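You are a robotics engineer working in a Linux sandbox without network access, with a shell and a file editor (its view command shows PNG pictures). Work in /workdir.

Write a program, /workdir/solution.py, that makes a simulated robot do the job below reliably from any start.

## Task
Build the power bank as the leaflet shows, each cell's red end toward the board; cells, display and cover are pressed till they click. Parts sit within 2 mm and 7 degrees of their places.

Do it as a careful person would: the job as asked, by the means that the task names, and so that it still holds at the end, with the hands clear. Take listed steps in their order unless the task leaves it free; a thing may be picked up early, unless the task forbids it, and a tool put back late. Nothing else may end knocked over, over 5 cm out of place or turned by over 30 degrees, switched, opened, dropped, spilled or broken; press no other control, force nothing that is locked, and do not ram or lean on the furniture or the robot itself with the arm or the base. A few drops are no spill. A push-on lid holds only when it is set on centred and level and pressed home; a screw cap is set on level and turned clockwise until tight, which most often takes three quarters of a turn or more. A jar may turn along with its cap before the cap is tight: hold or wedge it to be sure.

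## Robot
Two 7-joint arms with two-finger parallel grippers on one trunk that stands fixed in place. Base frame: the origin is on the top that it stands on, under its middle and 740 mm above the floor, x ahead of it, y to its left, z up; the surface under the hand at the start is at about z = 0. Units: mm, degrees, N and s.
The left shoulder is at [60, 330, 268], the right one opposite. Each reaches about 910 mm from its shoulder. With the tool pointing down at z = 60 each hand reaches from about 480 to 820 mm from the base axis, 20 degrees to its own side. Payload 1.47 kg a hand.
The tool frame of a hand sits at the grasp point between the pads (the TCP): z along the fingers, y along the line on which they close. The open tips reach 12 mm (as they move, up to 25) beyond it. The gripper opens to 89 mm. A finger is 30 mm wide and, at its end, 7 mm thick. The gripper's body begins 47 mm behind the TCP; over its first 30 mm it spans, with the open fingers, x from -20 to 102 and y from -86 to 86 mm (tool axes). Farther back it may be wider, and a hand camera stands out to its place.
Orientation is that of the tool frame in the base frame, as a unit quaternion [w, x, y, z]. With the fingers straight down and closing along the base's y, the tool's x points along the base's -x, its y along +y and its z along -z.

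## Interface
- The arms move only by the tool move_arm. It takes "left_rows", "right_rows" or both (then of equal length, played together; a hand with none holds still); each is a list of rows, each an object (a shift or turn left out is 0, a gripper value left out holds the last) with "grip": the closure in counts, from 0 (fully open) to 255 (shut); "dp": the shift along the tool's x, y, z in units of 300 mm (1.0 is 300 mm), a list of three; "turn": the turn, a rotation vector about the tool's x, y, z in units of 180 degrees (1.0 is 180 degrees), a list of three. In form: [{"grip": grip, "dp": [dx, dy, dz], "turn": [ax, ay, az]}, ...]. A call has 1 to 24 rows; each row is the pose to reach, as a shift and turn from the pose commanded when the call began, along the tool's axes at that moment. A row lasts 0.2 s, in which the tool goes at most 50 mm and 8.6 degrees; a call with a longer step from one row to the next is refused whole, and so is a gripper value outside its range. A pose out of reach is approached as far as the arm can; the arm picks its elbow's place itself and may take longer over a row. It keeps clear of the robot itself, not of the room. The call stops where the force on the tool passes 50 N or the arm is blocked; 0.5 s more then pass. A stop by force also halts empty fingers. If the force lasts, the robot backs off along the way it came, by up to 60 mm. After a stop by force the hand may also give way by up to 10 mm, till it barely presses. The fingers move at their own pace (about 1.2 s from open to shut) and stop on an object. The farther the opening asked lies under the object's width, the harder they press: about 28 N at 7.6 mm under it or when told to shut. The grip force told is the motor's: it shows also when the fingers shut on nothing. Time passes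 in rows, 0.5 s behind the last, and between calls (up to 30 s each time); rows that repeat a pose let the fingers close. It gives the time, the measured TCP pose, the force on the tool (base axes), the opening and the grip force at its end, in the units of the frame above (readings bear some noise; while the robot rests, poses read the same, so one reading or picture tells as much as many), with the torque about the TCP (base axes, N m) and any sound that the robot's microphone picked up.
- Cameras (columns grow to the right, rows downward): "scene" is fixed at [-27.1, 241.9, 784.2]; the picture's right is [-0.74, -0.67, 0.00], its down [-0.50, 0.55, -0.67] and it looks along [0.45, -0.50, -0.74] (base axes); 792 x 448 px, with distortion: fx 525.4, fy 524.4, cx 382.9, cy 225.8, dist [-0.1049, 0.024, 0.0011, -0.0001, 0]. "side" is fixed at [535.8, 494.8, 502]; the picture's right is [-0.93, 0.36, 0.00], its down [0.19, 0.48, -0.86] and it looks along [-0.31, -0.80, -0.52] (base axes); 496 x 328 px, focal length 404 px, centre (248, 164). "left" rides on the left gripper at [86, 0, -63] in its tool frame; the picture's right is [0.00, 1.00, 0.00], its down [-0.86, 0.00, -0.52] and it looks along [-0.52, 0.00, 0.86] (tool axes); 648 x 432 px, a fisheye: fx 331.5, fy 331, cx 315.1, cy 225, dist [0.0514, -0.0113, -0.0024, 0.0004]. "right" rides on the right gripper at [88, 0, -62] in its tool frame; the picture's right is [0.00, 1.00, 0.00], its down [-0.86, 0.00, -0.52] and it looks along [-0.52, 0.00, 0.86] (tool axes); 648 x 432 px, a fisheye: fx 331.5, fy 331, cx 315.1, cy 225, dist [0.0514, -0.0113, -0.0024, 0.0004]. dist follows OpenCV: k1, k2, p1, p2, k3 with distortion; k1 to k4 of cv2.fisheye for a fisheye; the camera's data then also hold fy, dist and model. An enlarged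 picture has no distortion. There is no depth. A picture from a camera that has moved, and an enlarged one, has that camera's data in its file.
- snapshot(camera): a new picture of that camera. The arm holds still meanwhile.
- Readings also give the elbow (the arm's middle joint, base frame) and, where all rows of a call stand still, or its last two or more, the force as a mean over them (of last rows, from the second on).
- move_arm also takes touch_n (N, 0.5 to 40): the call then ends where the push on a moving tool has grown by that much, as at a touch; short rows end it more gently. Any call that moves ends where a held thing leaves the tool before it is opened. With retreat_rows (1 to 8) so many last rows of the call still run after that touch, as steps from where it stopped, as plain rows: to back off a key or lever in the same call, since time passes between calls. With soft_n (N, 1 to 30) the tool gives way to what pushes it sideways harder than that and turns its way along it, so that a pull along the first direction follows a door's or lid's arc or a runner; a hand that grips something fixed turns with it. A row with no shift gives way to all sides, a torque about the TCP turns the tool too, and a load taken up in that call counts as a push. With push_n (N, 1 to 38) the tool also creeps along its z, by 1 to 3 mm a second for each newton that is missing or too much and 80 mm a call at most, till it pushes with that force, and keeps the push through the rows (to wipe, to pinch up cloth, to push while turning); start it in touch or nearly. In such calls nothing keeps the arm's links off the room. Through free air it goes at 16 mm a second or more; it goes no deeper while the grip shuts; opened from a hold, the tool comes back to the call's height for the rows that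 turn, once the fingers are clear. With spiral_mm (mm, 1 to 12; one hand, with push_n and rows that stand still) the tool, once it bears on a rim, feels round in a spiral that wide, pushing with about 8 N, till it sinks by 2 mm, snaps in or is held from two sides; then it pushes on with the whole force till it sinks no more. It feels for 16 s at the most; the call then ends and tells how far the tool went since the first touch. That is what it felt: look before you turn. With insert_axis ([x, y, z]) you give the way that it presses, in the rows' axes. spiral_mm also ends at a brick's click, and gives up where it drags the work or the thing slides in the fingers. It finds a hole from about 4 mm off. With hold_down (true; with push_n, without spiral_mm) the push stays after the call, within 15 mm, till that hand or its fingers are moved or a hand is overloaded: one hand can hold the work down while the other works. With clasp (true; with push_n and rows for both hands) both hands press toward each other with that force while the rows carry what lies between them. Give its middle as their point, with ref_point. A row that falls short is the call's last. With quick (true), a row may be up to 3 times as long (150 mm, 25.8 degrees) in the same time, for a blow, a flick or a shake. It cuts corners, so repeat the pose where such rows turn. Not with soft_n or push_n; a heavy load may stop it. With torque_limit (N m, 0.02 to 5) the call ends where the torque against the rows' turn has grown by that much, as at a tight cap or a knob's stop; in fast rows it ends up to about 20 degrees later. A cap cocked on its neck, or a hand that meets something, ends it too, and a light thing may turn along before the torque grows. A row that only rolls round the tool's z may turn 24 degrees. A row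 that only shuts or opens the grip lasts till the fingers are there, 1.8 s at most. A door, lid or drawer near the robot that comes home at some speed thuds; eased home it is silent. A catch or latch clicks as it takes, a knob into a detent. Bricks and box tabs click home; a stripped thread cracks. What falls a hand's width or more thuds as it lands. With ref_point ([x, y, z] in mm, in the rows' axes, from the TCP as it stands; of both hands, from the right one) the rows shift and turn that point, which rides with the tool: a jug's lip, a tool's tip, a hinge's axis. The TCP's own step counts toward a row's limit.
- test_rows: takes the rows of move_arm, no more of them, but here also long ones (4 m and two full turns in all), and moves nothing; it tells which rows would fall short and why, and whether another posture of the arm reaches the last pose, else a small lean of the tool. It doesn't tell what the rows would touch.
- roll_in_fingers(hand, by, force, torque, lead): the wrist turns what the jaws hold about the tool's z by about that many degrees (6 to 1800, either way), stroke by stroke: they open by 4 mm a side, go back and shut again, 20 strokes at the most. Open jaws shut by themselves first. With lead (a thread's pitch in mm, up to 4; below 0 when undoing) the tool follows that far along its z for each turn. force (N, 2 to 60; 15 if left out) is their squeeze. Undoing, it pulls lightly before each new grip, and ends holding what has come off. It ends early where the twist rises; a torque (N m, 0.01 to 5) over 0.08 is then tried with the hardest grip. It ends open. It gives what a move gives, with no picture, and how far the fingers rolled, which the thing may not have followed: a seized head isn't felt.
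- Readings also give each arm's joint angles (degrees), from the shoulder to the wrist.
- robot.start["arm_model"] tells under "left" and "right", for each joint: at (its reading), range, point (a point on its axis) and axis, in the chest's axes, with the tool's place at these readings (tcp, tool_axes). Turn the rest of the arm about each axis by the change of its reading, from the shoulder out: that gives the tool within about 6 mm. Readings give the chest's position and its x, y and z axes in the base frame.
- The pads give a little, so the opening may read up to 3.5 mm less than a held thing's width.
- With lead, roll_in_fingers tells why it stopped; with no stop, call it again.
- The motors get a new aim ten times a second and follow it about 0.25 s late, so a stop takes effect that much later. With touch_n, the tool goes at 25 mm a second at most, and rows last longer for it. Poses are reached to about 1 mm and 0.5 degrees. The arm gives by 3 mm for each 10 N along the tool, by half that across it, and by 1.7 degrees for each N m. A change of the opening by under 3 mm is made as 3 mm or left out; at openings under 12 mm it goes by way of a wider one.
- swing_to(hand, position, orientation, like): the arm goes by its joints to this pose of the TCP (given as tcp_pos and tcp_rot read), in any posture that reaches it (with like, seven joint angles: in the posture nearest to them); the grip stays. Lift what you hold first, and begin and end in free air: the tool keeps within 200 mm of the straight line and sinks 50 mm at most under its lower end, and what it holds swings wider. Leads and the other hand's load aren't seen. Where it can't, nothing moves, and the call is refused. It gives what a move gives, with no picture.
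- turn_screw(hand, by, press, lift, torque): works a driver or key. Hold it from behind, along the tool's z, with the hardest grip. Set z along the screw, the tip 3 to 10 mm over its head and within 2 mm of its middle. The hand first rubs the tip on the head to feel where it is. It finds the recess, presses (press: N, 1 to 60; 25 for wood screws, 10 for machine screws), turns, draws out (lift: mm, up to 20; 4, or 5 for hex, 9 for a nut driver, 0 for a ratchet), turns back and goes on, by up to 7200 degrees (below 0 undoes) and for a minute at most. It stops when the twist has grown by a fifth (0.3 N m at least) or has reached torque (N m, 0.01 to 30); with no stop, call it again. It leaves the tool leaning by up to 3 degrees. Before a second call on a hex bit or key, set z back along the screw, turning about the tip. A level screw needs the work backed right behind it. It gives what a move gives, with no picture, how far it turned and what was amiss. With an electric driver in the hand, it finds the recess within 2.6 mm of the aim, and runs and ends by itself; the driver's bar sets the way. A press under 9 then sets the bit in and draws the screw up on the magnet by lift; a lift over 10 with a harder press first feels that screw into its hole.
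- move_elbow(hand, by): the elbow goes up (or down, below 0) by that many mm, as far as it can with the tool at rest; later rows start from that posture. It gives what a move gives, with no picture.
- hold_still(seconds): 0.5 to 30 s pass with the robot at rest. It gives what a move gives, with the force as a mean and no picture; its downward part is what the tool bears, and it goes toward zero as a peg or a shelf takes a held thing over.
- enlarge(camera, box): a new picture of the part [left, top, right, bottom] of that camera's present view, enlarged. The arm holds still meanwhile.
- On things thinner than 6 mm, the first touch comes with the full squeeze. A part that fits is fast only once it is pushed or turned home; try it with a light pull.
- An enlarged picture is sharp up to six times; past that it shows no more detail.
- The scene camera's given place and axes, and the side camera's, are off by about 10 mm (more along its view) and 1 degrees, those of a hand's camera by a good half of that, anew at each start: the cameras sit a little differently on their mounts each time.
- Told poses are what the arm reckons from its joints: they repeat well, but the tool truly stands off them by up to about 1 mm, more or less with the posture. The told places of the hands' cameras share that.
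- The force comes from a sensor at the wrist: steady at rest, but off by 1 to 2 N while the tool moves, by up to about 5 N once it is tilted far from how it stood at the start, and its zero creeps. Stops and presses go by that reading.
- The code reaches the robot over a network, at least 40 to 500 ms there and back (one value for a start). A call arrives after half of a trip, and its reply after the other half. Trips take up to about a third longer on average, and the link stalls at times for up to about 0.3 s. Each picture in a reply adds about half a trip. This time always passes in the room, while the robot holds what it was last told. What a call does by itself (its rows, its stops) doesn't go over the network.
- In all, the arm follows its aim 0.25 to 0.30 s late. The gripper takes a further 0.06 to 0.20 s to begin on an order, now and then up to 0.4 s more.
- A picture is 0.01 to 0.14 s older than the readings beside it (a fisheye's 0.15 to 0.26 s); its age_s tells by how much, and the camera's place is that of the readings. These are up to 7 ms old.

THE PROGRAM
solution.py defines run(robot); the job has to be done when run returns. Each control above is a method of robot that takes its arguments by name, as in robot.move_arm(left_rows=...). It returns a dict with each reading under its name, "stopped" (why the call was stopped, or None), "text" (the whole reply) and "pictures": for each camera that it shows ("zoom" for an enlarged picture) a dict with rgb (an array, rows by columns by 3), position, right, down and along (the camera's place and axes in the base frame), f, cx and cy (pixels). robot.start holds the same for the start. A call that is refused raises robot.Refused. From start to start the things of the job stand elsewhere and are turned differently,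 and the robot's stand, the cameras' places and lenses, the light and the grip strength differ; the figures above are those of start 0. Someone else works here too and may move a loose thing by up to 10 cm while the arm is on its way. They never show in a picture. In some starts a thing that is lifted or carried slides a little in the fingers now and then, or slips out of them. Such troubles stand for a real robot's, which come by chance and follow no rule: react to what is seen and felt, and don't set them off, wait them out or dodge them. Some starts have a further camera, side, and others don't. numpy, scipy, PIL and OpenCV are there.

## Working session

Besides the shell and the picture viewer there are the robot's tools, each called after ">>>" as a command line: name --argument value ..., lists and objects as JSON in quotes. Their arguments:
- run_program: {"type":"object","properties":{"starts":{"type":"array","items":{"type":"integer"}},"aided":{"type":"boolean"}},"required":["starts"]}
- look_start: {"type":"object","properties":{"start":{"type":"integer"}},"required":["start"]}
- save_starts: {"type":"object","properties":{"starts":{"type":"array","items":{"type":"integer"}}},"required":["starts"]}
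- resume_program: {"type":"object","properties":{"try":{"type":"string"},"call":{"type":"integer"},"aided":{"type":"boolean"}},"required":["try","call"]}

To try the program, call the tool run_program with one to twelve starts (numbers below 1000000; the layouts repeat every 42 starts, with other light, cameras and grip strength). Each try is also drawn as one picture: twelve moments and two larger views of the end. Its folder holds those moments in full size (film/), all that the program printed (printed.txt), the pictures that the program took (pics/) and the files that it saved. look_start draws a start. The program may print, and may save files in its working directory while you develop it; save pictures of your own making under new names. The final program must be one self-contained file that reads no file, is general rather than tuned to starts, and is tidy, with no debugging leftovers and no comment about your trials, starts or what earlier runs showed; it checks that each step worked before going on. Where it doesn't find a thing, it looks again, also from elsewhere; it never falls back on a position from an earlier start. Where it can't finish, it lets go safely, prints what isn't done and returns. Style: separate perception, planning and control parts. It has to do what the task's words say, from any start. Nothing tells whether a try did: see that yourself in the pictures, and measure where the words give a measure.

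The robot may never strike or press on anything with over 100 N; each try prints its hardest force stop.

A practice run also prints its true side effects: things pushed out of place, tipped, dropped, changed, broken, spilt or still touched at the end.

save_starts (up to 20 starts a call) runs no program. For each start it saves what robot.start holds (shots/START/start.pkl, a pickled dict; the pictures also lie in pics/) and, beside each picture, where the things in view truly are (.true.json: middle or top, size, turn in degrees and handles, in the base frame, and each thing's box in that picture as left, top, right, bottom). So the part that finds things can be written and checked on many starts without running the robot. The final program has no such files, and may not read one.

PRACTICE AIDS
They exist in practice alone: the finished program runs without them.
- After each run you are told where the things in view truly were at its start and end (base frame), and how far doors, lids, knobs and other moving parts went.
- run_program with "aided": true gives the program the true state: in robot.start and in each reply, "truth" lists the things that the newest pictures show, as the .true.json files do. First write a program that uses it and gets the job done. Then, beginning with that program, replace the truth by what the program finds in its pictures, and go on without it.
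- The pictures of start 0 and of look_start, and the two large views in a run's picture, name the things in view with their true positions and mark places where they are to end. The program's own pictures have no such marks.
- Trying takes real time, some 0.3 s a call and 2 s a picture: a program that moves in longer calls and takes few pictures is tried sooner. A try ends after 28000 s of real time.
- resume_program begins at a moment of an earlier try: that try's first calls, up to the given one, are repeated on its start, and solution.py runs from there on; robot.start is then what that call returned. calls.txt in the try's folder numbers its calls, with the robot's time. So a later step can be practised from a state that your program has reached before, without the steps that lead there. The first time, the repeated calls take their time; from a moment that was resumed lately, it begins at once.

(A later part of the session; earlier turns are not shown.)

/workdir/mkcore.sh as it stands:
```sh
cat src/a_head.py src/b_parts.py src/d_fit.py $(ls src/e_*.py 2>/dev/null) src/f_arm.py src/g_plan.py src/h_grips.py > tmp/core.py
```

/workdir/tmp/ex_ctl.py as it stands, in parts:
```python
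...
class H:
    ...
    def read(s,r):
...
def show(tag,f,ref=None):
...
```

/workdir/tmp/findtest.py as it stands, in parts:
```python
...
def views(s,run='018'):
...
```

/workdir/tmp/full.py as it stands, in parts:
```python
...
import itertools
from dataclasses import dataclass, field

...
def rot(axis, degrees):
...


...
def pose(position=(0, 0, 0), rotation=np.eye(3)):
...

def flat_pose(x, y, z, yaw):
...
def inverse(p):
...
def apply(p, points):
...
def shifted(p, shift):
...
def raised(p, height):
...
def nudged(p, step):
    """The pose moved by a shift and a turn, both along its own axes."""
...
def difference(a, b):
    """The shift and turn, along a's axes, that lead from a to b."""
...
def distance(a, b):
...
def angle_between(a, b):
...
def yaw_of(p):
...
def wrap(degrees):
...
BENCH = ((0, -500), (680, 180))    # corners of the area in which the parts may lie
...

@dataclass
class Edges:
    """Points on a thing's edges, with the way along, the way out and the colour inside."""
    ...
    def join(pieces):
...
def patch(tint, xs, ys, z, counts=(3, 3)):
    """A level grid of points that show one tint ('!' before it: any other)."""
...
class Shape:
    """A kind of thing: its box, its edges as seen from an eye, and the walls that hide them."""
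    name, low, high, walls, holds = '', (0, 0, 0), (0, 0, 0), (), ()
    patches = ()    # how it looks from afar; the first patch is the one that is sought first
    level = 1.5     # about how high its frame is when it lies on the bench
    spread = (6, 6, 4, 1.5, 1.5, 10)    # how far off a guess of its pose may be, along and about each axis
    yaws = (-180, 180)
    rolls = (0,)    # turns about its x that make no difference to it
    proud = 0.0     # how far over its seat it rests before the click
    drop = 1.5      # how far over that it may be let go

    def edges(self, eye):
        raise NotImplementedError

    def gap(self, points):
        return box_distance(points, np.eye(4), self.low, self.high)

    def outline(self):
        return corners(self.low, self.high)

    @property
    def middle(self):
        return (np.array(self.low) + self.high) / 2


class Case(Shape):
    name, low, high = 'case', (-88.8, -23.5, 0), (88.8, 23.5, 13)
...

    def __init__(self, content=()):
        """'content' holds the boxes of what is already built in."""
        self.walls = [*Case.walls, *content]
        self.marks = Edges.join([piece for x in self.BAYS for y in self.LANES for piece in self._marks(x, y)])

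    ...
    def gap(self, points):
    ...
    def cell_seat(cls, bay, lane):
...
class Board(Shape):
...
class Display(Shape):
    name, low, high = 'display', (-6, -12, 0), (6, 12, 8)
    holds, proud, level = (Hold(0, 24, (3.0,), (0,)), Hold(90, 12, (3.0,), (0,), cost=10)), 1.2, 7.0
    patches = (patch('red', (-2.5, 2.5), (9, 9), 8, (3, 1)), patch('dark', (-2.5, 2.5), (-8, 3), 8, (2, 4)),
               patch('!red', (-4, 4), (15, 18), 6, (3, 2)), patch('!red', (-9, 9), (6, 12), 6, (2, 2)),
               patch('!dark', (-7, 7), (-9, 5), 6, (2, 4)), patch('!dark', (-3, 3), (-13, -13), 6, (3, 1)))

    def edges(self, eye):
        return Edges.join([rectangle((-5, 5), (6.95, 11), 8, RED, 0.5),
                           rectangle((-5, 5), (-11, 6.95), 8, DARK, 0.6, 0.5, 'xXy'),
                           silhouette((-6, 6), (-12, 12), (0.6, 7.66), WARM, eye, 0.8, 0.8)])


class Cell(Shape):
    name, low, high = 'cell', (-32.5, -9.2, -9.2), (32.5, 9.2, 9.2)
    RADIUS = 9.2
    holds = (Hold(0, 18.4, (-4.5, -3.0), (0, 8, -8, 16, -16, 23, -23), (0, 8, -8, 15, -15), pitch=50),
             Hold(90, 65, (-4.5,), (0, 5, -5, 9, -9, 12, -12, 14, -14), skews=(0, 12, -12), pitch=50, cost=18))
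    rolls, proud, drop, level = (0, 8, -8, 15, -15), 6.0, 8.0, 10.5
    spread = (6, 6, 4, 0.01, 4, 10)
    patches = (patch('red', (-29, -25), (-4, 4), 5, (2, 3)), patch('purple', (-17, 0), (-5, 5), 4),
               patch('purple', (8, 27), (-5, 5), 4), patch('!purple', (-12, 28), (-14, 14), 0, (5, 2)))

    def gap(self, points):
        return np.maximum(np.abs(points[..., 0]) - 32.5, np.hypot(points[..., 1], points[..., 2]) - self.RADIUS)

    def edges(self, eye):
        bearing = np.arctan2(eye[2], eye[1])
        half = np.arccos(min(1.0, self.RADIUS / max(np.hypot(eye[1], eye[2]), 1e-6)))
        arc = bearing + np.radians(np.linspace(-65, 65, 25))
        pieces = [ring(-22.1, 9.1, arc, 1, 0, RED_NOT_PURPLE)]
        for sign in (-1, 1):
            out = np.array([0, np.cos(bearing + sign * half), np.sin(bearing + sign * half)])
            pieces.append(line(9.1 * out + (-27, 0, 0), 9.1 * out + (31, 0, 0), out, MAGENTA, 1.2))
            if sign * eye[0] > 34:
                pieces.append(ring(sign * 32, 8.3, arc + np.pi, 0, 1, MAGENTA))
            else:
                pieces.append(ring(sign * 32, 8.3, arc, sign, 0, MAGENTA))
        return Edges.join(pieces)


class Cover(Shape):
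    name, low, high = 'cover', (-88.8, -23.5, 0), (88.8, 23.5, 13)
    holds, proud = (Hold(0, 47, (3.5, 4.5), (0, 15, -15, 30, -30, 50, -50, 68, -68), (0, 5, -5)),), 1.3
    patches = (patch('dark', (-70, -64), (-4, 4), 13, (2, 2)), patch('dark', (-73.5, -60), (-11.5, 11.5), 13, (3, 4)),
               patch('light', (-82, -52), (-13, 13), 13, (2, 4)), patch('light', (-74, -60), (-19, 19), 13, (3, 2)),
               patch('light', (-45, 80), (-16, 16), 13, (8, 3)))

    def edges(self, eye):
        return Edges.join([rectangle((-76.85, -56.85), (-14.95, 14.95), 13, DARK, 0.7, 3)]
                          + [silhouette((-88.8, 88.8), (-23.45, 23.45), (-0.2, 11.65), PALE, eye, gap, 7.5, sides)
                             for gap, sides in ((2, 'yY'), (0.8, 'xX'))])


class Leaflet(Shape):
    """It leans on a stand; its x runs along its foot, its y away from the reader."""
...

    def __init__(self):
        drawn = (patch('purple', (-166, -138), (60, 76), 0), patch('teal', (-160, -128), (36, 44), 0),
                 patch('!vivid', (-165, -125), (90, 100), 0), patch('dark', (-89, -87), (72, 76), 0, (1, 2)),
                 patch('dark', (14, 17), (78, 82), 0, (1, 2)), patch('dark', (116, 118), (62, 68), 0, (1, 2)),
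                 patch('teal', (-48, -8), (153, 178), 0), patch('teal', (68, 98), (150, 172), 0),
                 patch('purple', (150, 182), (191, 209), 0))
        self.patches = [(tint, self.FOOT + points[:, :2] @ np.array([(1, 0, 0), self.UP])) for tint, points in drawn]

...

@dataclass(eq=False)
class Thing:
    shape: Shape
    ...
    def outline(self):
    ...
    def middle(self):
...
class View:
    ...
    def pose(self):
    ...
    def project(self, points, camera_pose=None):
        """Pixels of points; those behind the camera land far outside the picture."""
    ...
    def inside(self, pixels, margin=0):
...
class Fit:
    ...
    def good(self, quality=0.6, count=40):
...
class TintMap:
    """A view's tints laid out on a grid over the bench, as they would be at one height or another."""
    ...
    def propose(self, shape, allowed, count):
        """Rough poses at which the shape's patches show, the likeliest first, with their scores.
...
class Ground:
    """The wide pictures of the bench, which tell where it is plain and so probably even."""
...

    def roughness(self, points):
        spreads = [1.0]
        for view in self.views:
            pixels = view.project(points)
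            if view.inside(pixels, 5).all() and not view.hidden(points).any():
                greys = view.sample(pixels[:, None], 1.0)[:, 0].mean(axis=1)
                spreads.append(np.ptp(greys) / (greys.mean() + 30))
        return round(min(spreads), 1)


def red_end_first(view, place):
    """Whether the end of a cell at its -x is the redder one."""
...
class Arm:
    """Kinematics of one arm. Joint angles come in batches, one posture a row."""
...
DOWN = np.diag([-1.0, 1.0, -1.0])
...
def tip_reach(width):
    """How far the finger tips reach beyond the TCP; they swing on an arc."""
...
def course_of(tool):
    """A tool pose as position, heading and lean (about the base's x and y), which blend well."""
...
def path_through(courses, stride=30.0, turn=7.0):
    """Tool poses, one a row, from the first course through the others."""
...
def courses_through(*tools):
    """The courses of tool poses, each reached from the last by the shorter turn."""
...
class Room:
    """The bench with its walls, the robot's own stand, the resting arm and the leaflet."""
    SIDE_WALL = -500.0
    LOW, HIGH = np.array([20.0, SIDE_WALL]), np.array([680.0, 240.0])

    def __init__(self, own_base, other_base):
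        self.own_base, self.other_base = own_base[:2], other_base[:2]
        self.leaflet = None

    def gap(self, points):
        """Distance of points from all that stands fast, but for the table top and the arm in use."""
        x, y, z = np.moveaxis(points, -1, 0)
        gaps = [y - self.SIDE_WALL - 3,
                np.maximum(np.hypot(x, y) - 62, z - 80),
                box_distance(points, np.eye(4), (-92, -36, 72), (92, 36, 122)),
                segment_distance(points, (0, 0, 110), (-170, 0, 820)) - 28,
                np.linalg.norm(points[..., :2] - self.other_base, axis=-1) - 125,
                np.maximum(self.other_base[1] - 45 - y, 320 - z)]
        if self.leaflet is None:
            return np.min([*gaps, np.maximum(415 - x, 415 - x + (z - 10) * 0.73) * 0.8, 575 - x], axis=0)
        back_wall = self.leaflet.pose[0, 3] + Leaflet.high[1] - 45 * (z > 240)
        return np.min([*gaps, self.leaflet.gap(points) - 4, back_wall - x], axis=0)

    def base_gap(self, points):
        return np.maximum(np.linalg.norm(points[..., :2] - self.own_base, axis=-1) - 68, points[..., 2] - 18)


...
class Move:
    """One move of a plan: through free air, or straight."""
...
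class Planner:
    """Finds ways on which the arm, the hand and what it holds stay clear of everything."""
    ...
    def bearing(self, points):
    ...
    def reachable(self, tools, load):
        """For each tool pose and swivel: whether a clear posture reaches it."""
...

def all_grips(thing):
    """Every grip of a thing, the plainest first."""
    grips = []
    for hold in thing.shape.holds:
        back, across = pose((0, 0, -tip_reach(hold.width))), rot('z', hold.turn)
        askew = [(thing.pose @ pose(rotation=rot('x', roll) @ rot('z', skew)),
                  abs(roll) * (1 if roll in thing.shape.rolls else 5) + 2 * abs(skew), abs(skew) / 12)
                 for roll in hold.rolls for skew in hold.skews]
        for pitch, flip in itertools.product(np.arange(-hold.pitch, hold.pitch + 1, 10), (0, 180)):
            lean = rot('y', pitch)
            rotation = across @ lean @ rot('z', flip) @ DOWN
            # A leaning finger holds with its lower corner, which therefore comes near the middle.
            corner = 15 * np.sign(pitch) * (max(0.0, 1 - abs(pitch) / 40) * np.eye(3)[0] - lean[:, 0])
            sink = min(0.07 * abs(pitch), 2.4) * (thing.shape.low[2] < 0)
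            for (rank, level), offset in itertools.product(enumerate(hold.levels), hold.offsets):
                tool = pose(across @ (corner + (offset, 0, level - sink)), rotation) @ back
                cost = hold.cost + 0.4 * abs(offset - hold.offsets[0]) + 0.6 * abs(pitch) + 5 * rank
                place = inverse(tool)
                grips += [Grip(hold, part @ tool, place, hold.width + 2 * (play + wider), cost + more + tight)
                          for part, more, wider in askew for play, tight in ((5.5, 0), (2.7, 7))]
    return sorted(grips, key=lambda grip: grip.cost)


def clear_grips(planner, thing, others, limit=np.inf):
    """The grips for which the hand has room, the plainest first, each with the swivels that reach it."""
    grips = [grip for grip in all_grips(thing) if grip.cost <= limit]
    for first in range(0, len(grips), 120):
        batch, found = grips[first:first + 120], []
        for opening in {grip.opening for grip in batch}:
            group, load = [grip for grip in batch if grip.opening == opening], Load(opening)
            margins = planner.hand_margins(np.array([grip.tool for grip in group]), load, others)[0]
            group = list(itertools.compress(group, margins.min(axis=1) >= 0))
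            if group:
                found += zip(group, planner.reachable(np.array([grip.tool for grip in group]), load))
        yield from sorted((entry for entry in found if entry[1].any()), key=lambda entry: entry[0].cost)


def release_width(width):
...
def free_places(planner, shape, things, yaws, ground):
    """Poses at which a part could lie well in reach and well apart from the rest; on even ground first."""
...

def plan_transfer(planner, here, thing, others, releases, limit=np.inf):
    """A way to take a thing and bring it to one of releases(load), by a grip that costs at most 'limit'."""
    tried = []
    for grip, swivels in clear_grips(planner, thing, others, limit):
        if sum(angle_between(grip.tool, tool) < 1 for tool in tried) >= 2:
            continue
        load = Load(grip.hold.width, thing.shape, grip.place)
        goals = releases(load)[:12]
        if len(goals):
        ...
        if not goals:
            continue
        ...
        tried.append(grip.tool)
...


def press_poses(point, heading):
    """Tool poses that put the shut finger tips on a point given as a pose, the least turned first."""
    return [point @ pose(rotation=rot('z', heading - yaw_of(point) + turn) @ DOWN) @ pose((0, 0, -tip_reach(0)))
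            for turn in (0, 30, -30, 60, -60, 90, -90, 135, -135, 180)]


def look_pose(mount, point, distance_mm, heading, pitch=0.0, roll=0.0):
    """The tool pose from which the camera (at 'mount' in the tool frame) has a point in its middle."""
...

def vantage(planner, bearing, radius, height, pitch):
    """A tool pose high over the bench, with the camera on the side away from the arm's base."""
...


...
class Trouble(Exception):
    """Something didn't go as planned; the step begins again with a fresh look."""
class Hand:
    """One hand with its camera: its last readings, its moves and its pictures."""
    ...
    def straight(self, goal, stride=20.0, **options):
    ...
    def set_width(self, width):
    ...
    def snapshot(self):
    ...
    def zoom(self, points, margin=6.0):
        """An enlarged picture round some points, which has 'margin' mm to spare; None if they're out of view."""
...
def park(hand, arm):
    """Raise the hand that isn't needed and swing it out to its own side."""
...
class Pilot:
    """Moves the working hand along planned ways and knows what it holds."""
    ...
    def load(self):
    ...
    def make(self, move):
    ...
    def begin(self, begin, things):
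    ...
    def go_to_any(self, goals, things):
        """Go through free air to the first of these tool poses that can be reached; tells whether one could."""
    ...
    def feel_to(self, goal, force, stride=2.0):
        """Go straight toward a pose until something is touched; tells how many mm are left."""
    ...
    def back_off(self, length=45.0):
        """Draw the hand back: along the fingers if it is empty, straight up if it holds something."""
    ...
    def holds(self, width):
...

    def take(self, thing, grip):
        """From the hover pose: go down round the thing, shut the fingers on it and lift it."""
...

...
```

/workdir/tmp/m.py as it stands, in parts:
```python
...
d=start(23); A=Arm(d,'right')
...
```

View /workdir/tmp/m.png

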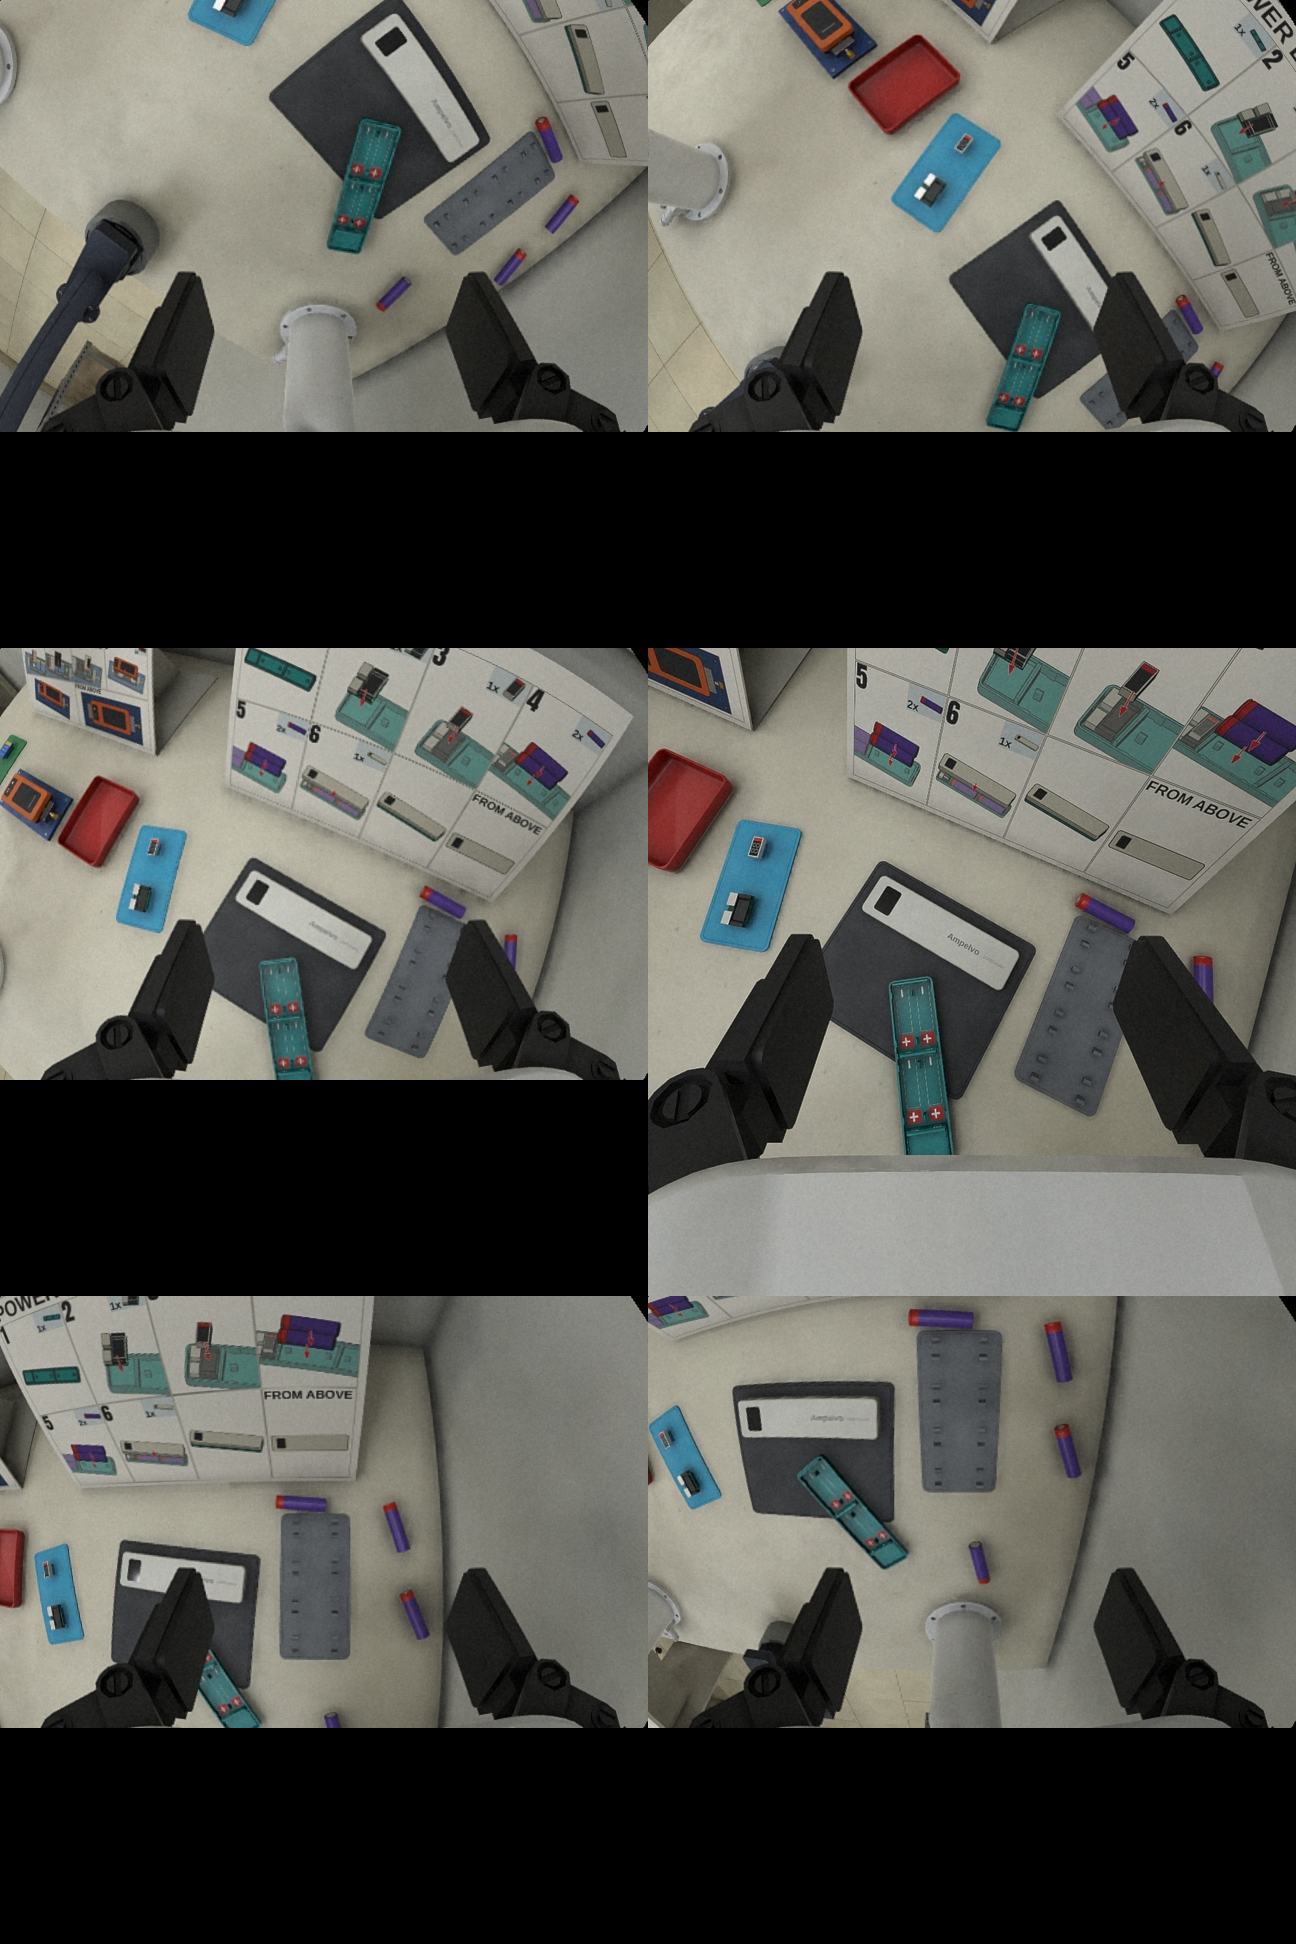

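```bash
cd /workdir && python3 - <<'EOF'
import re
p='src/b_parts.py'; s=open(p).read()
s=s.replace('''    def __init__(self, content=()):
        """'content' holds the boxes of what is already built in."""
        self.walls = [*Case.walls, *content]
        self.marks''','''    def __init__(self):
        self.marks''')
s=s.replace('''    drop = 1.5      # how far over that it may be let go
''','''    drop = 1.5      # how far over that it may be let go
    presses = ()    # the forces with which it is pressed home, one after the other
    play = (1.6, 1.6, 3.0, 7, 7, 5)    # how far off its seat it may rest, along and about each axis
''')
s=s.replace('''1.2, 7.0
    patches = (patch('red', (-2.5''','''1.2, 7.0
    presses = (14, 22, 30)
    patches = (patch('red', (-2.5''')
s=s.replace('''    spread = (6, 6, 4, 0.01, 4, 10)
''','''    spread, play, presses = (6, 6, 4, 0.01, 4, 10), (3.0, 3.5, 4.5, 180, 7, 6), (15, 23, 32)
''')
s=s.replace('''(0, 5, -5)),), 1.3
''','''(0, 5, -5)),), 1.3
    play, presses = (1.8, 1.8, 3.0, 4, 2, 1.5), (24, 32, 40)
''')
s+='''

CASE, BOARD, DISPLAY, CELL, COVER, LEAFLET = Case(), Board(), Display(), Cell(), Cover(), Leaflet()

# The leaflet's steps: each part with its seat in the case.
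STEPS = ((BOARD, Case.BOARD_SEAT), (DISPLAY, Case.BOARD_SEAT @ Board.DISPLAY_SEAT),
         *((CELL, Case.cell_seat(bay, lane)) for bay in (0, 1) for lane in (0, 1)), (COVER, Case.COVER_SEAT))
'''
open(p,'w').write(s)

p='src/a_head.py'; s=open(p).read()
s=s.replace('from dataclasses import dataclass, field','from dataclasses import dataclass')
open(p,'w').write(s)

p='src/g_plan.py'; s=open(p).read()
s=s.replace('''    LOW, HIGH = np.array([20.0, SIDE_WALL]), np.array([680.0, 240.0])
''','')
open(p,'w').write(s)

p='src/h_grips.py'; s=open(p).read()
s=s.replace('''def all_grips(thing):
    """Every grip of a thing, the plainest first."""''','''def all_grips(thing, tool_now):
    """Every grip of a thing, the plainest first; of equals, the one that the tool needs to turn less for."""''')
s=s.replace('''    return sorted(grips, key=lambda grip: grip.cost)


def clear_grips(planner, thing, others, limit=np.inf):
    """The grips for which the hand has room, the plainest first, each with the swivels that reach it."""
    grips = [grip for grip in all_grips(thing) if grip.cost <= limit]
''','''    return sorted(grips, key=lambda grip: grip.cost - grip.tool[:3, 0] @ tool_now[:3, 0])


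def clear_grips(planner, grips, others):
    """Those of the grips for which the hand has room, each with the swivels that reach it."""
''')
s=s.replace('''        yield from sorted((entry for entry in found if entry[1].any()), key=lambda entry: entry[0].cost)
''','''        yield from sorted((entry for entry in found if entry[1].any()), key=lambda entry: batch.index(entry[0]))
''')
s=s.replace('''@dataclass
class Grip:''','''@dataclass(eq=False)
class Grip:''')
s=s.replace('''def plan_transfer(planner, here, thing, others, releases, limit=np.inf):
    """A way to take a thing and bring it to one of releases(load), by a grip that costs at most 'limit'."""
    tried = []
    for grip, swivels in clear_grips(planner, thing, others, limit):''','''def plan_transfer(planner, here, thing, grips, others, releases):
    """A way to take a thing by one of the grips and bring it to one of releases(load)."""
    tried = []
    for grip, swivels in clear_grips(planner, grips, others):''')
s=s.replace("goals = releases(load)[:12]","goals = releases(load)[:24]")
s=s.replace('''def press_poses(point, heading):
    """Tool poses that put the shut finger tips on a point given as a pose, the least turned first."""
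    return [point @ pose(rotation=rot('z', heading - yaw_of(point) + turn) @ DOWN) @ pose((0, 0, -tip_reach(0)))
            for turn in (0, 30, -30, 60, -60, 90, -90, 135, -135, 180)]
''','''def press_poses(thing, tool_now):
    """Tool poses that put the shut finger tips on the middle of a part; along it and least turned first."""
    top = thing.pose @ pose((0, 0, thing.shape.high[2]))
    tools = [top @ pose(rotation=rot('z', turn) @ DOWN) @ pose((0, 0, -tip_reach(0))) for turn in range(0, 360, 30)]
    return sorted(tools, key=lambda tool: -tool[:3, 0] @ tool_now[:3, 0] - 9 * abs(tool[:3, 0] @ top[:3, 0]))


def workable(planner, place):
    """Whether the hand can bring every part to a case that lies at this pose, and press it."""
    for shape, seat in STEPS:
        part = Thing(shape, place @ seat)
        plain = [grip for grip in all_grips(part, planner.hub) if grip.cost <= 12]
        if (next(clear_grips(planner, plain, ()), None) is None
                or not planner.reachable(np.array(press_poses(part, planner.hub)), Load(0)).any()):
            return False
    return True
''')
s=s.replace('''def vantage(planner''','''def looks_at(planner, mount, load, point, distance_mm):
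    """The tool poses in reach from which the camera sees a point; the plainest first."""
    tools = np.array([look_pose(mount, point, distance_mm, 180 + planner.bearing(point) + turn, pitch, roll)
                      for pitch, roll in ((0, 0), (20, 0), (5, 20), (5, -20), (-15, 0), (35, 0))
                      for turn in (0, 35, -35, 70, -70, 105, -105, 140, -140)])
    return tools[planner.reachable(tools, load).any(axis=1)]


def most_varied(tools, count):
    """Some of the tool poses that differ most in their turn, in the order of their headings."""
    chosen = list(tools[:1])
    while len(chosen) < min(count, len(tools)):
        ways = np.array([np.r_[tool[:3, 0], 3 * tool[:3, 2]] for tool in (*chosen, *tools)])
        gaps = np.linalg.norm(ways[len(chosen):, None] - ways[:len(chosen)], axis=-1).min(axis=1)
        chosen.append(tools[gaps.argmax()])
    return sorted(chosen, key=lambda tool: wrap(course_of(tool)[3] - course_of(tools[0])[3]))


def vantage(planner''')
open(p,'w').write(s)
EOF
cat > src/j_task.py <<'EOF'


# ======================================================================== task

class Scout:
    """Finds the things with the hand camera and keeps track of where they lie."""
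    VANTAGES = ((45, 340, 300, 0), (25, 340, 320, 45), (0, 340, 300, 0), (50, 380, 320, 35),
                (0, 340, 320, 40), (70, 330, 280, 0), (-15, 280, 280, 0))
    SETTLED = (3, 3, 0.4, 0.4, 0.4, 3)    # how far the case may be off while nobody has moved it
    IN_HAND = (3, 1, 2, 1.5, 5, 1.5)      # how far a held part may be off, its y across the fingers

    def __init__(self, pilot):
        self.pilot, self.hand, self.planner = pilot, pilot.hand, pilot.planner
        self.ground, self.leaflet_score = Ground(), 0.0
        self.loose = []    # the things on the bench, the case among them
        self.built = []    # the parts in the case: each shape with its place there

    # ---- what is known

    def known(self, shape):
        return [thing for thing in self.loose if thing.shape is shape]

    @property
    def case(self):
        if not self.known(CASE):
            raise Trouble('the case is out of sight')
        return self.known(CASE)[0]

    def things(self, without=None):
        """All that lies on the bench; without the case, also without what is in it."""
        loose = [thing for thing in self.loose if thing is not without]
        return (*loose, *(Thing(shape, case.pose @ place) for case in loose if case.shape is CASE
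                          for shape, place in self.built))

    def lacking(self, shape):
        """How many things of a shape are still to be found."""
        needed = [CASE, *(part for part, _ in STEPS[len(self.built):])].count(shape)
        return needed - len(self.known(shape)) - (self.pilot.load.shape is shape)

    # ---- looking from where the hand is

    def close_up(self, shape, place, margin, subject=None):
        """An enlarged picture of a thing that knows what else may hide it."""
        view = self.hand.zoom(apply(place, shape.outline()), margin)
        if view is not None:
            others = [thing for thing in self.things() if thing is not subject and thing.shape is not CASE]
            if shape is CASE and not self.known(CASE):
                others += [Thing(part, place @ seat) for part, seat in self.built]
            if self.pilot.held not in (None, subject):
                others.append(self.pilot.carried)
            view.blockers += [(thing.pose, thing.shape.low, thing.shape.high) for thing in others]
        return view

    def refit(self, thing):
        """Measure a thing anew; tells whether it is still about where it was. If not, it is forgotten."""
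        shape = thing.shape
        view = self.close_up(shape, thing.pose, 12, thing)
        fit = locate(view, shape, thing.pose, 3, 3, self.SETTLED if shape is CASE else None)
        if not fit.good(0.7):
            fit = max(fit, locate(view, shape, thing.pose, 12, 15), key=lambda f: f.quality - 0.1 * (f is not fit))
        if fit.good():
            thing.pose = fit.pose
        else:
            self.loose.remove(thing)
        return fit.good()

    def confirm(self, thing):
        if not self.refit(thing):
            raise Trouble(f'the {thing.shape.name} is not where it was')

    def refit_held(self):
        """Measure how the held part sits in the fingers."""
        self.pilot.check_hold()
        held, guess = self.pilot.held, self.pilot.carried.pose
        view = self.close_up(held.shape, guess, 10, held)
        axis = int(abs(held.place[1, 1]) > 0.7)
        spread = np.array(self.IN_HAND)[[0, 1, 2, 3, 4, 5] if axis else [1, 0, 2, 4, 3, 5]]
        spread[3] = min(spread[3], held.shape.spread[3])
        fit = locate(view, held.shape, guess, 2, 3, spread, axis)
        if not fit.good(0.7):
            fit = max(fit, locate(view, held.shape, guess, 10, 20, spread, axis),
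                      key=lambda f: f.quality - 0.1 * (f is not fit))
        if not fit.good():
            raise Trouble(f'the {held.shape.name} does not sit in the fingers as it should')
        held.place = inverse(self.hand.pose) @ fit.pose

    def vacant(self, points, shape, anywhere):
        """Which points may belong to a thing not yet found; 'anywhere' lets it lie on other things."""
        room = self.planner.room
        things = [thing for thing in self.things() if thing.shape is shape or not anywhere]
        gaps = [thing.gap(np.c_[points[:, :2], np.full(len(points), thing.middle[2])]) for thing in things]
        leaflet = room.leaflet.gap(points) + 8 if room.leaflet else BENCH[1][0] - points[:, 0]
        return np.min([leaflet, room.base_gap(points) + 5, points[:, 1] - room.SIDE_WALL + 10, *gaps], axis=0) > 2

    def scan(self, view, shapes, anywhere=False):
        """Seek the lacking things in a view by their colours, and check each find in a close-up."""
        if view is None:
            return
        tint_map = TintMap(view)
        for shape in filter(self.lacking, shapes):
            def allowed(points):
                return self.vacant(points, shape, anywhere)

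            for guess, _ in tint_map.propose(shape, allowed, self.lacking(shape) + 2):
                if self.lacking(shape) and allowed(guess[None, :3, 3])[0]:
                    close = self.close_up(shape, guess, 14)
                    fit = locate(close, shape, guess, 8, 12 * 30 / max(30, shape.high[0]))
                    if fit.good() and (shape is not CELL or red_end_first(close, fit.pose)):
                        self.loose.append(Thing(shape, fit.pose))
        return tint_map

    def sweep(self, shapes, thorough=False):
        """Seek the lacking things from where the hand is; thoroughly, in enlarged pictures."""
        view = self.hand.snapshot()
        self.ground.add(view)
        tint_map = self.scan(view, shapes, thorough)
        if self.leaflet_score < 0.5:
            for place, score in tint_map.propose(LEAFLET, lambda points: points[:, 0] > 400, 1):
                if score > max(self.leaflet_score, 0.28):
                    self.planner.room.leaflet, self.leaflet_score = Thing(LEAFLET, place), score
        small = [shape for shape in shapes if shape in (BOARD, DISPLAY)]
        spots = [thing.middle for thing in self.loose if thing.shape in (BOARD, DISPLAY)]
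        if thorough:
            spots += [(x, y, 5) for x in range(90, 600, 160) for y in range(-400, 180, 160)]
        for spot in np.array(spots, float):
            if any(map(self.lacking, small)) and view.inside(view.project(spot), 30):
                self.scan(self.hand.zoom([spot], 105), small, thorough)

    # ---- looking from elsewhere

    def find(self, shapes):
        """Go from vantage to vantage until the leaflet and all things of these shapes are found."""
        for thorough, spot in itertools.product((False, True), self.VANTAGES):
            if self.leaflet_score and not any(map(self.lacking, shapes)):
                return
            if self.pilot.go_to_any([vantage(self.planner, *spot)], self.things()):
                self.sweep(shapes, thorough)
        missing = [shape.name for shape in shapes if self.lacking(shape)]
        if missing:
            raise Trouble('not found: ' + ', '.join(missing))

    def go_and_see(self, point, distance_mm=170):
        tools = looks_at(self.planner, self.hand.mount, self.pilot.load, point, distance_mm)
        return self.pilot.go_to_any(sorted(tools[:9], key=lambda tool: angle_between(tool, self.hand.pose)),
                                    self.things())

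    def calibrate(self):
        """Learn how the camera sits on the hand, from views of the case from many sides."""
        case, sightings = self.case, []
        for tool in most_varied(looks_at(self.planner, self.hand.mount, self.pilot.load, case.middle, 195), 8):
            if self.pilot.go_to_any([tool], self.things()):
                view = self.close_up(CASE, case.pose, 20, case)
                fit = locate(view, CASE, case.pose, 16, 4, (9, 9, 9, 3, 3, 9))
                if fit.good():
                    sightings.append((view, fit.pose))
        if len(sightings) >= 5:
            case.pose, residual = calibrate(self.hand.camera, sightings)
            if residual < 2.5:
                self.leaflet_score = 0.0
                return
        self.hand.camera.error[:] = 0
        self.loose.remove(case)
        raise Trouble('the views of the case disagree')


class Builder:
    """Takes the leaflet's steps. Each pass does what the known state asks for, so troubles only cost a pass."""
    SHAPES = (CASE, COVER, CELL, BOARD, DISPLAY)
    PLAIN_GRIP = 22.0    # a part that has no grip this plain is first laid somewhere else
    PATIENCE = 9         # troubles that one step may meet

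    def __init__(self, robot):
        self.hand, self.spare = Hand(robot, 'right'), Hand(robot, 'left')
        arm, self.spare_arm = Arm(robot.start, 'right'), Arm(robot.start, 'left')
        self.planner = Planner(arm, Room(arm.shoulder, self.spare_arm.shoulder))
        self.pilot = Pilot(self.hand, self.planner)
        self.scout = Scout(self.pilot)
        self.calibrated, self.checked_case = False, None
        self.failed_grips, self.clicks = [], 0

    def build(self):
        """Tells whether all steps were done."""
        park(self.spare, self.spare_arm)
        scout, troubles = self.scout, 0
        while len(scout.built) < len(STEPS) and troubles <= self.PATIENCE:
            try:
                if self.advance(*self.step):
                    troubles = 0
            except Trouble as trouble:
                troubles += 1
                print(f'{self.step[0].name}: {trouble}')
                self.recover()
        return len(scout.built) == len(STEPS)

    @property
    def step(self):
        """The next part's shape and its seat in the case; the display's seat follows the board."""
        shape, seat = STEPS[len(self.scout.built)]
        if shape is DISPLAY:
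            board = self.scout.built[0][1]
            seat = flat_pose(*board[:2, 3], Case.BOARD_SEAT[2, 3], yaw_of(board)) @ Board.DISPLAY_SEAT
        return shape, seat

    def advance(self, shape, seat):
        """Do the next thing toward a step; tells whether the step is done."""
        scout = self.scout
        if not self.calibrated:
            scout.find([CASE])
            scout.calibrate()
            self.calibrated = True
            scout.find(self.SHAPES)
        scout.find([CASE, shape])
        if self.pilot.held:
            self.place(shape, seat)
            return False
        for part in scout.known(shape):
            if self.rests_on(part, seat):
                self.press_home(part, seat)
                return True
        self.make_case_workable()
        self.fetch(shape, seat)
        return False

    def recover(self):
        """Come clear of whatever the hand is near."""
        try:
            if self.hand.pose[2, 3] < 70:
                self.pilot.back_off()
            self.pilot.check_hold()
        except Trouble as trouble:
            print(trouble)

    def finish(self):
        """Lay down what is still held and take the hand away."""
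        try:
            if self.pilot.held:
                self.lay_down(self.spare_places(self.pilot.carried))
            self.pilot.go_to_any([raised(self.planner.hub, 100), self.planner.hub], self.scout.things())
        except Trouble as trouble:
            print(trouble)

    # ---- taking

    def plan(self, thing, releases, limit=np.inf):
        grips = [grip for grip in all_grips(thing, self.hand.pose) if grip.cost <= limit and not any(
            distance(grip.tool, tool) < 5 and angle_between(grip.tool, tool) < 5 for tool in self.failed_grips)]
        return plan_transfer(self.planner, self.pilot.here, thing, grips, self.scout.things(thing), releases)

    def take(self, thing, releases, limit=np.inf):
        """Take a thing by a grip that suits one of releases(load); tells whether there was such a grip."""
        pilot, scout, hand = self.pilot, self.scout, self.hand
        plan = self.plan(thing, releases, limit)
        for _ in range(4):
            if plan is None:
                return False
            pilot.begin(plan.begin, scout.things())
            hand.set_width(plan.grip.opening)
            pilot.make(Move(plan.grip.hover, pilot.load, scout.things(), free=True))
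            scout.confirm(thing)
            for other in list(scout.loose):
                if other is not thing and other.gap(apply(plan.grip.tool, (0, 0, 20))) < plan.grip.opening / 2 + 25:
                    scout.refit(other)
            plan = self.plan(thing, releases, limit)
            if plan and not plan.begin.swing and distance(plan.grip.hover, hand.pose) < 25 \
                    and angle_between(plan.grip.hover, hand.pose) < 25:
                break
        else:
            raise Trouble(f'no grip of the {thing.shape.name} bears a closer look')
        self.failed_grips.append(plan.grip.tool)
        pilot.close_on(thing, plan.grip)
        self.failed_grips.pop()
        scout.loose.remove(thing)
        pilot.back_off(35)
        pilot.check_hold()
        return True

    def fetch(self, shape, seat):
        """Take a part for its seat; one that lies awkwardly is first laid in the open."""
        scout = self.scout
        parts = sorted(scout.known(shape), key=lambda part: distance(part.pose, scout.case.pose @ seat))
        self.clicks = self.hand.clicks
        for limit in (self.PLAIN_GRIP, np.inf):
            for part in parts:
                if self.take(part, lambda load: self.seat_releases(load, seat, part), limit):
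                    return
            for part in parts:
                if self.shift(part, self.spare_places(part)):
                    return
        scout.loose = [thing for thing in scout.loose if thing not in parts]
        self.failed_grips.clear()
        raise Trouble(f'there is no way to take the {shape.name}')

    # ---- laying things elsewhere

    def spare_places(self, thing):
        yaws = yaw_of(thing.pose) + np.array([0, 50, -50, 100, -100, 180])
        return free_places(self.planner, thing.shape, self.scout.things(), yaws, self.scout.ground)

    def shift(self, thing, places):
        """Lay a thing at one of the places; tells whether there was a way to take it."""
        if not self.take(thing, lambda load: [place @ inverse(load.place) for place in places]):
            return False
        self.lay_down(places)
        return True

    def lay_down(self, places):
        pilot, scout = self.pilot, self.scout
        if not pilot.go_to_any([raised(place @ inverse(pilot.held.place), 35) for place in places[:24]],
                               scout.things()):
            raise Trouble(f'there is no place for the {pilot.held.shape.name}')
        pilot.check_hold()
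        pilot.feel_to(raised(self.hand.pose, -39), 4.0)
        scout.loose.append(pilot.let_go())
        scout.confirm(scout.loose[-1])

    def make_case_workable(self):
        """Lay the case elsewhere if the hand has no room to work at it."""
        case = self.scout.case
        if self.checked_case is not None and distance(self.checked_case, case.pose) < 10:
            return
        self.checked_case = case.pose
        if not workable(self.planner, case.pose):
            places = free_places(self.planner, CASE, self.scout.things(case),
                                 yaw_of(case.pose) + np.array([0, 25, -25, 60, -60, 90]), self.scout.ground)
            self.shift(case, places)

    # ---- building in

    def seat_releases(self, load, seat, part=None):
        return seat_releases(self.planner, load, self.scout.case.pose @ seat, self.scout.things(part))

    def place(self, shape, seat):
        """Bring the held part over its seat, line it up by sight, lower it and let go."""
        pilot, scout, hand = self.pilot, self.scout, self.hand
        releases = self.seat_releases(pilot.held, seat)
        # The cover would hide the case, so it stops beside it for the look.
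        asides = (55, -55) if shape is COVER else (0,)
        side = scout.case.pose[:3, 1]
        if not pilot.go_to_any([shifted(tool, aside * side + (0, 0, 35)) for tool in releases for aside in asides],
                               scout.things()):
            self.lay_down(self.spare_places(pilot.carried))
            raise Trouble(f'there is no way to the seat of the {shape.name}')
        scout.refit_held()
        scout.confirm(scout.case)
        for _ in range(3):
            pilot.make(Move(raised(self.release(seat), 8), pilot.held, scout.things(), free=shape is COVER))
            scout.refit_held()
            if shape is not COVER:
                scout.confirm(scout.case)
            release = self.release(seat)
            hand.straight(raised(release, 4), 3.0)
            if pilot.feel_to(raised(release, -0.3), 4.0, 1.5) < 2.8:
                break
        else:
            raise Trouble(f'the {shape.name} does not go down into its seat')
        pilot.check_hold()
        part = pilot.let_go()
        part.pose = scout.case.pose @ raised(seat, shape.proud)
        scout.loose.append(part)
        scout.confirm(part)
        if shape is not COVER:
            scout.confirm(scout.case)
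        if not self.rests_on(part, seat):
            raise Trouble(f'the {shape.name} lies askew')

    def release(self, seat):
        releases = self.seat_releases(self.pilot.held, seat)
        if not releases:
            self.lay_down(self.spare_places(self.pilot.carried))
            raise Trouble('the fingers have no room at the seat')
        return min(releases, key=lambda tool: angle_between(tool, self.hand.pose))

    def rests_on(self, part, seat):
        off = difference(self.scout.case.pose @ seat, part.pose)
        off[2] -= np.clip(off[2], 0, part.shape.proud)
        return np.all(np.abs(off) <= part.shape.play)

    def press_home(self, part, seat):
        """Press a resting part with the shut finger tips until it clicks, and count it as built in."""
        pilot, scout, hand, shape = self.pilot, self.scout, self.hand, part.shape
        if shape.presses:
            resting = Thing(shape, scout.case.pose @ raised(seat, shape.proud))
            hand.set_width(0)
            if not pilot.go_to_any([nudged(tool, (0, 0, -12, 0, 0, 0)) for tool in press_poses(resting, hand.pose)],
                                   scout.things()):
                raise Trouble(f'there is no way to press the {shape.name}')
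            above = hand.pose
            for force in shape.presses:
                hand.straight(nudged(above, (0, 0, 9, 0, 0, 0)), 5.0)
                pilot.feel_to(nudged(above, (0, 0, 15 + shape.proud + 0.35 * force, 0, 0, 0)), force, 1.5)
                if hand.clicks > self.clicks:
                    break
            hand.straight(nudged(above, (0, 0, -30, 0, 0, 0)), 10.0)
            if hand.clicks == self.clicks:
                raise Trouble(f'the {shape.name} did not click')
        scout.loose.remove(part)
        scout.built.append((shape, inverse(scout.case.pose) @ part.pose if shape is BOARD else seat))


def run(robot):
    builder = Builder(robot)
    try:
        done = builder.build()
    finally:
        builder.finish()
    left = [shape.name for shape, _ in STEPS[len(builder.scout.built):]]
    print('The power bank is built.' if done else 'Not built in: ' + ', '.join(left))
EOF
python3 - <<'EOF'
p='/workdir/src/i_hand.py'; s=open(p).read()
a=s.index('    def take(self, thing, grip):'); 
s=s[:a]+'''    def close_on(self, thing, grip):
        """From near the hover pose: go down round the thing and shut the fingers on it."""
        hand, near = self.hand, nudged(grip.tool, (0, 0, -22, 0, 0, 0))
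        if abs(hand.width - grip.opening) > 1.5:
            hand.set_width(grip.opening)
        if not hand.run(path_through(courses_through(hand.pose, nudged(near, (0, 0, -15, 0, 0, 0)), near), 12.0)):
            raise Trouble(hand.stopped or 'the arm fell short')
        if self.feel_to(grip.tool, 4.0, 2.5) > 2.5:
            raise Trouble(f'the fingers met something on the way to the {thing.shape.name}')
        reached = hand.pose
        hand.set_width(grip.hold.width - 9)
        if not self.holds(grip.hold.width):
            shut = hand.width
            hand.set_width(grip.opening)
            raise Trouble(f'the fingers shut at {shut:.0f} mm, not on the {thing.shape.name}')
        self.held = Load(grip.hold.width, thing.shape, shifted(grip.place, (1, 0, 1) * difference(reached, grip.tool)[:3]))

    def check_hold(self):
        if self.held and not self.holds(self.held.width):
            name, self.held = self.held.shape.name, None
            raise Trouble(f'the {name} slipped out of the fingers')

    def let_go(self):
        """Open the fingers a little and draw them back; gives the thing as it was left."""
        thing = self.carried
        self.hand.set_width(release_width(self.held.width))
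        self.held = None
        self.back_off()
        return thing
'''
s=s.replace('''    @property
    def here(self):''','''    @property
    def carried(self):
        return Thing(self.held.shape, self.hand.pose @ self.held.place)

    @property
    def here(self):''')
open(p,'w').write(s)
p='/workdir/src/g_plan.py'; s=open(p).read()
s=s.replace('''@dataclass
class Load:''','''@dataclass(eq=False)
class Load:''')
open(p,'w').write(s)
p='/workdir/src/e_find.py'; s=open(p).read()
s=s.replace('''    def roughness(self, points):''','''    def add(self, view):
        self.views = [*self.views[-7:], view]

    def roughness(self, points):''')
open(p,'w').write(s)
EOF
cat > dev.py <<'EOF'


# ---- development logging
import pickle, time, traceback, sys
np.set_printoptions(precision=1, suppress=True, linewidth=200)
LOG, FITS, CALLS = open('log.txt', 'w'), [], [0]
def log(*a): print(*a, file=LOG, flush=True)
def ps(p): return '(%.1f %.1f %.1f | %.1f %.1f %.1f)' % (*p[:3, 3], *Rotation.from_matrix(p[:3, :3]).as_euler('xyz', degrees=True))
_print = print
def print(*a, **k):
    _print(*a, **k)
    if not k: _print('!!', *a, file=LOG, flush=True)
class Spy:
    def __init__(s, r): s.r, s.start, s.Refused = r, r.start, r.Refused
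    def __getattr__(s, n):
        def f(**k):
            CALLS[0] += 1
            r = getattr(s.r, n)(**k)
            if n in ('move_arm', 'swing_to'):
                rows = k.get('right_rows') or []
                log('  #%d %s' % (CALLS[0], n), len(rows), {a: b for a, b in k.items() if a.endswith('_n')}, 'grip %s' % rows[0]['grip'] if rows and 'grip' in rows[0] else '',
                    np.array(r['right_tcp_pos']), 'w', r['right_width'], 'F', np.array(r['right_wrist_force']), r.get('heard') or '', r['stopped'] or '')
            return r
        return f
_hv = Hand._view
def _view(self, picture):
    v = _hv(self, picture); v.call, v.tool, v.width = CALLS[0], self.pose, self.width
    v.meta = {k: x for k, x in picture.items() if k != 'rgb'}
    cv2.imwrite('v%03d.jpg' % v.call, v.rgb[..., ::-1], [cv2.IMWRITE_JPEG_QUALITY, 97, cv2.IMWRITE_JPEG_SAMPLING_FACTOR, cv2.IMWRITE_JPEG_SAMPLING_FACTOR_444])
    return v
Hand._view = _view
_locate = locate
def locate(view, shape, guess, span, turn, spread=None, axis=2):
    f = _locate(view, shape, guess, span, turn, spread, axis); who = sys._getframe(1).f_code.co_name
    if view is not None:
        FITS.append(dict(call=view.call, meta=view.meta, tool=view.tool, width=view.width, error=view.camera.error.copy(), blockers=view.blockers, shape=shape.name,
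                         guess=guess, span=span, turn=turn, spread=spread, axis=axis, pose=f.pose, q=f.quality, n=f.count, who=who))
    log('  fit#%s %s %s span %d q %.2f n %d' % (getattr(view, 'call', None), who, shape.name, span, f.quality, f.count), ps(f.pose), 'd', difference(guess, f.pose))
    return f
_cal = calibrate
def calibrate(camera, sightings):
    r = _cal(camera, sightings); log('calibrated', len(sightings), np.round(camera.error, 2).tolist(), ps(r[0]), 'residual %.2f' % r[1]); return r
def traced(cls, name, show=lambda s, a, r: ''):
    f = getattr(cls, name)
    def g(s, *a, **k):
        t = time.process_time(); log('>', name, *[x.name if isinstance(x, Shape) else x.shape.name + ps(x.pose) for x in a if isinstance(x, (Shape, Thing))])
        r = f(s, *a, **k); log('<', name, '%.1fs' % (time.process_time() - t), show(s, a, r)); return r
    setattr(cls, name, g)
traced(Builder, 'plan', lambda s, a, r: r and 'cost %.0f open %.1f swing %s %s' % (r.grip.cost, r.grip.opening, r.begin.swing, ps(r.grip.tool)))
for n in ('fetch', 'place', 'press_home', 'lay_down', 'shift'): traced(Builder, n)
traced(Scout, 'sweep', lambda s, a, r: 'leaflet %.2f %s' % (s.leaflet_score, s.planner.room.leaflet and ps(s.planner.room.leaflet.pose)))
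_ro = Builder.rests_on
def rests_on(s, part, seat):
    r = _ro(s, part, seat); d = difference(s.scout.case.pose @ seat, part.pose)
    if np.linalg.norm(d[:3]) < 20: log('rests_on', part.shape.name, d, r)
    return r
Builder.rests_on = rests_on
_run = run
def run(robot):
    try: _run(Spy(robot))
    except Exception: print(traceback.format_exc()[-1500:])
    finally: pickle.dump(FITS, open('fits.pkl', 'wb')); _print('calls', CALLS[0], 'cpu %.0f' % time.process_time())
EOF
sh build.sh && python3 -m pyflakes tmp/full.py 2>/dev/null | head
```

```text
(no output)
```

```bash
cd /workdir && ls -la runs/018_start0/pics | head -30; df -h /workdir | tail -1; du -sh runs
```

```text
total 5256
drwxr-xr-x 2 agent agent   4096 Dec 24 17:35 .
drwxr-xr-x 4 agent agent   4096 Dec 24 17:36 ..
-rw-r--r-- 1 agent agent    269 Jan  1  1970 000_left.json
-rw-r--r-- 1 agent agent 428125 Jan  1  1970 000_left.png
-rw-r--r-- 1 agent agent    270 Jan  1  1970 000_right.json
-rw-r--r-- 1 agent agent 429176 Jan  1  1970 000_right.png
-rw-r--r-- 1 agent agent    273 Jan  1  1970 000_scene.json
-rw-r--r-- 1 agent agent 473451 Jan  1  1970 000_scene.png
-rw-r--r-- 1 agent agent    194 Jan  1  1970 000_side.json
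-rw-r--r-- 1 agent agent 208550 Jan  1  1970 000_side.png
-rw-r--r-- 1 agent agent    268 Jan  1  1970 001_left.json
-rw-r--r-- 1 agent agent 428836 Jan  1  1970 001_left.png
-rw-r--r-- 1 agent agent    272 Jan  1  1970 002_right.json
-rw-r--r-- 1 agent agent 428820 Jan  1  1970 002_right.png
-rw-r--r-- 1 agent agent    272 Jan  1  1970 008_right.json
-rw-r--r-- 1 agent agent 441884 Jan  1  1970 008_right.png
-rw-r--r-- 1 agent agent    275 Jan  1  1970 012_right.json
-rw-r--r-- 1 agent agent 458687 Jan  1  1970 012_right.png
-rw-r--r-- 1 agent agent    276 Jan  1  1970 014_right.json
-rw-r--r-- 1 agent agent 466224 Jan  1  1970 014_right.png
-rw-r--r-- 1 agent agent    194 Jan  1  1970 015_zoom.json
-rw-r--r-- 1 agent agent 683559 Jan  1  1970 015_zoom.png
-rw-r--r-- 1 agent agent    274 Jan  1  1970 018_right.json
-rw-r--r-- 1 agent agent 435898 Jan  1  1970 018_right.png
-rw-r--r-- 1 agent agent    274 Jan  1  1970 020_right.json
-rw-r--r-- 1 agent agent 427811 Jan  1  1970 020_right.png
/dev/vda        252G  2.0G   80G   3% /
387M	runs
```

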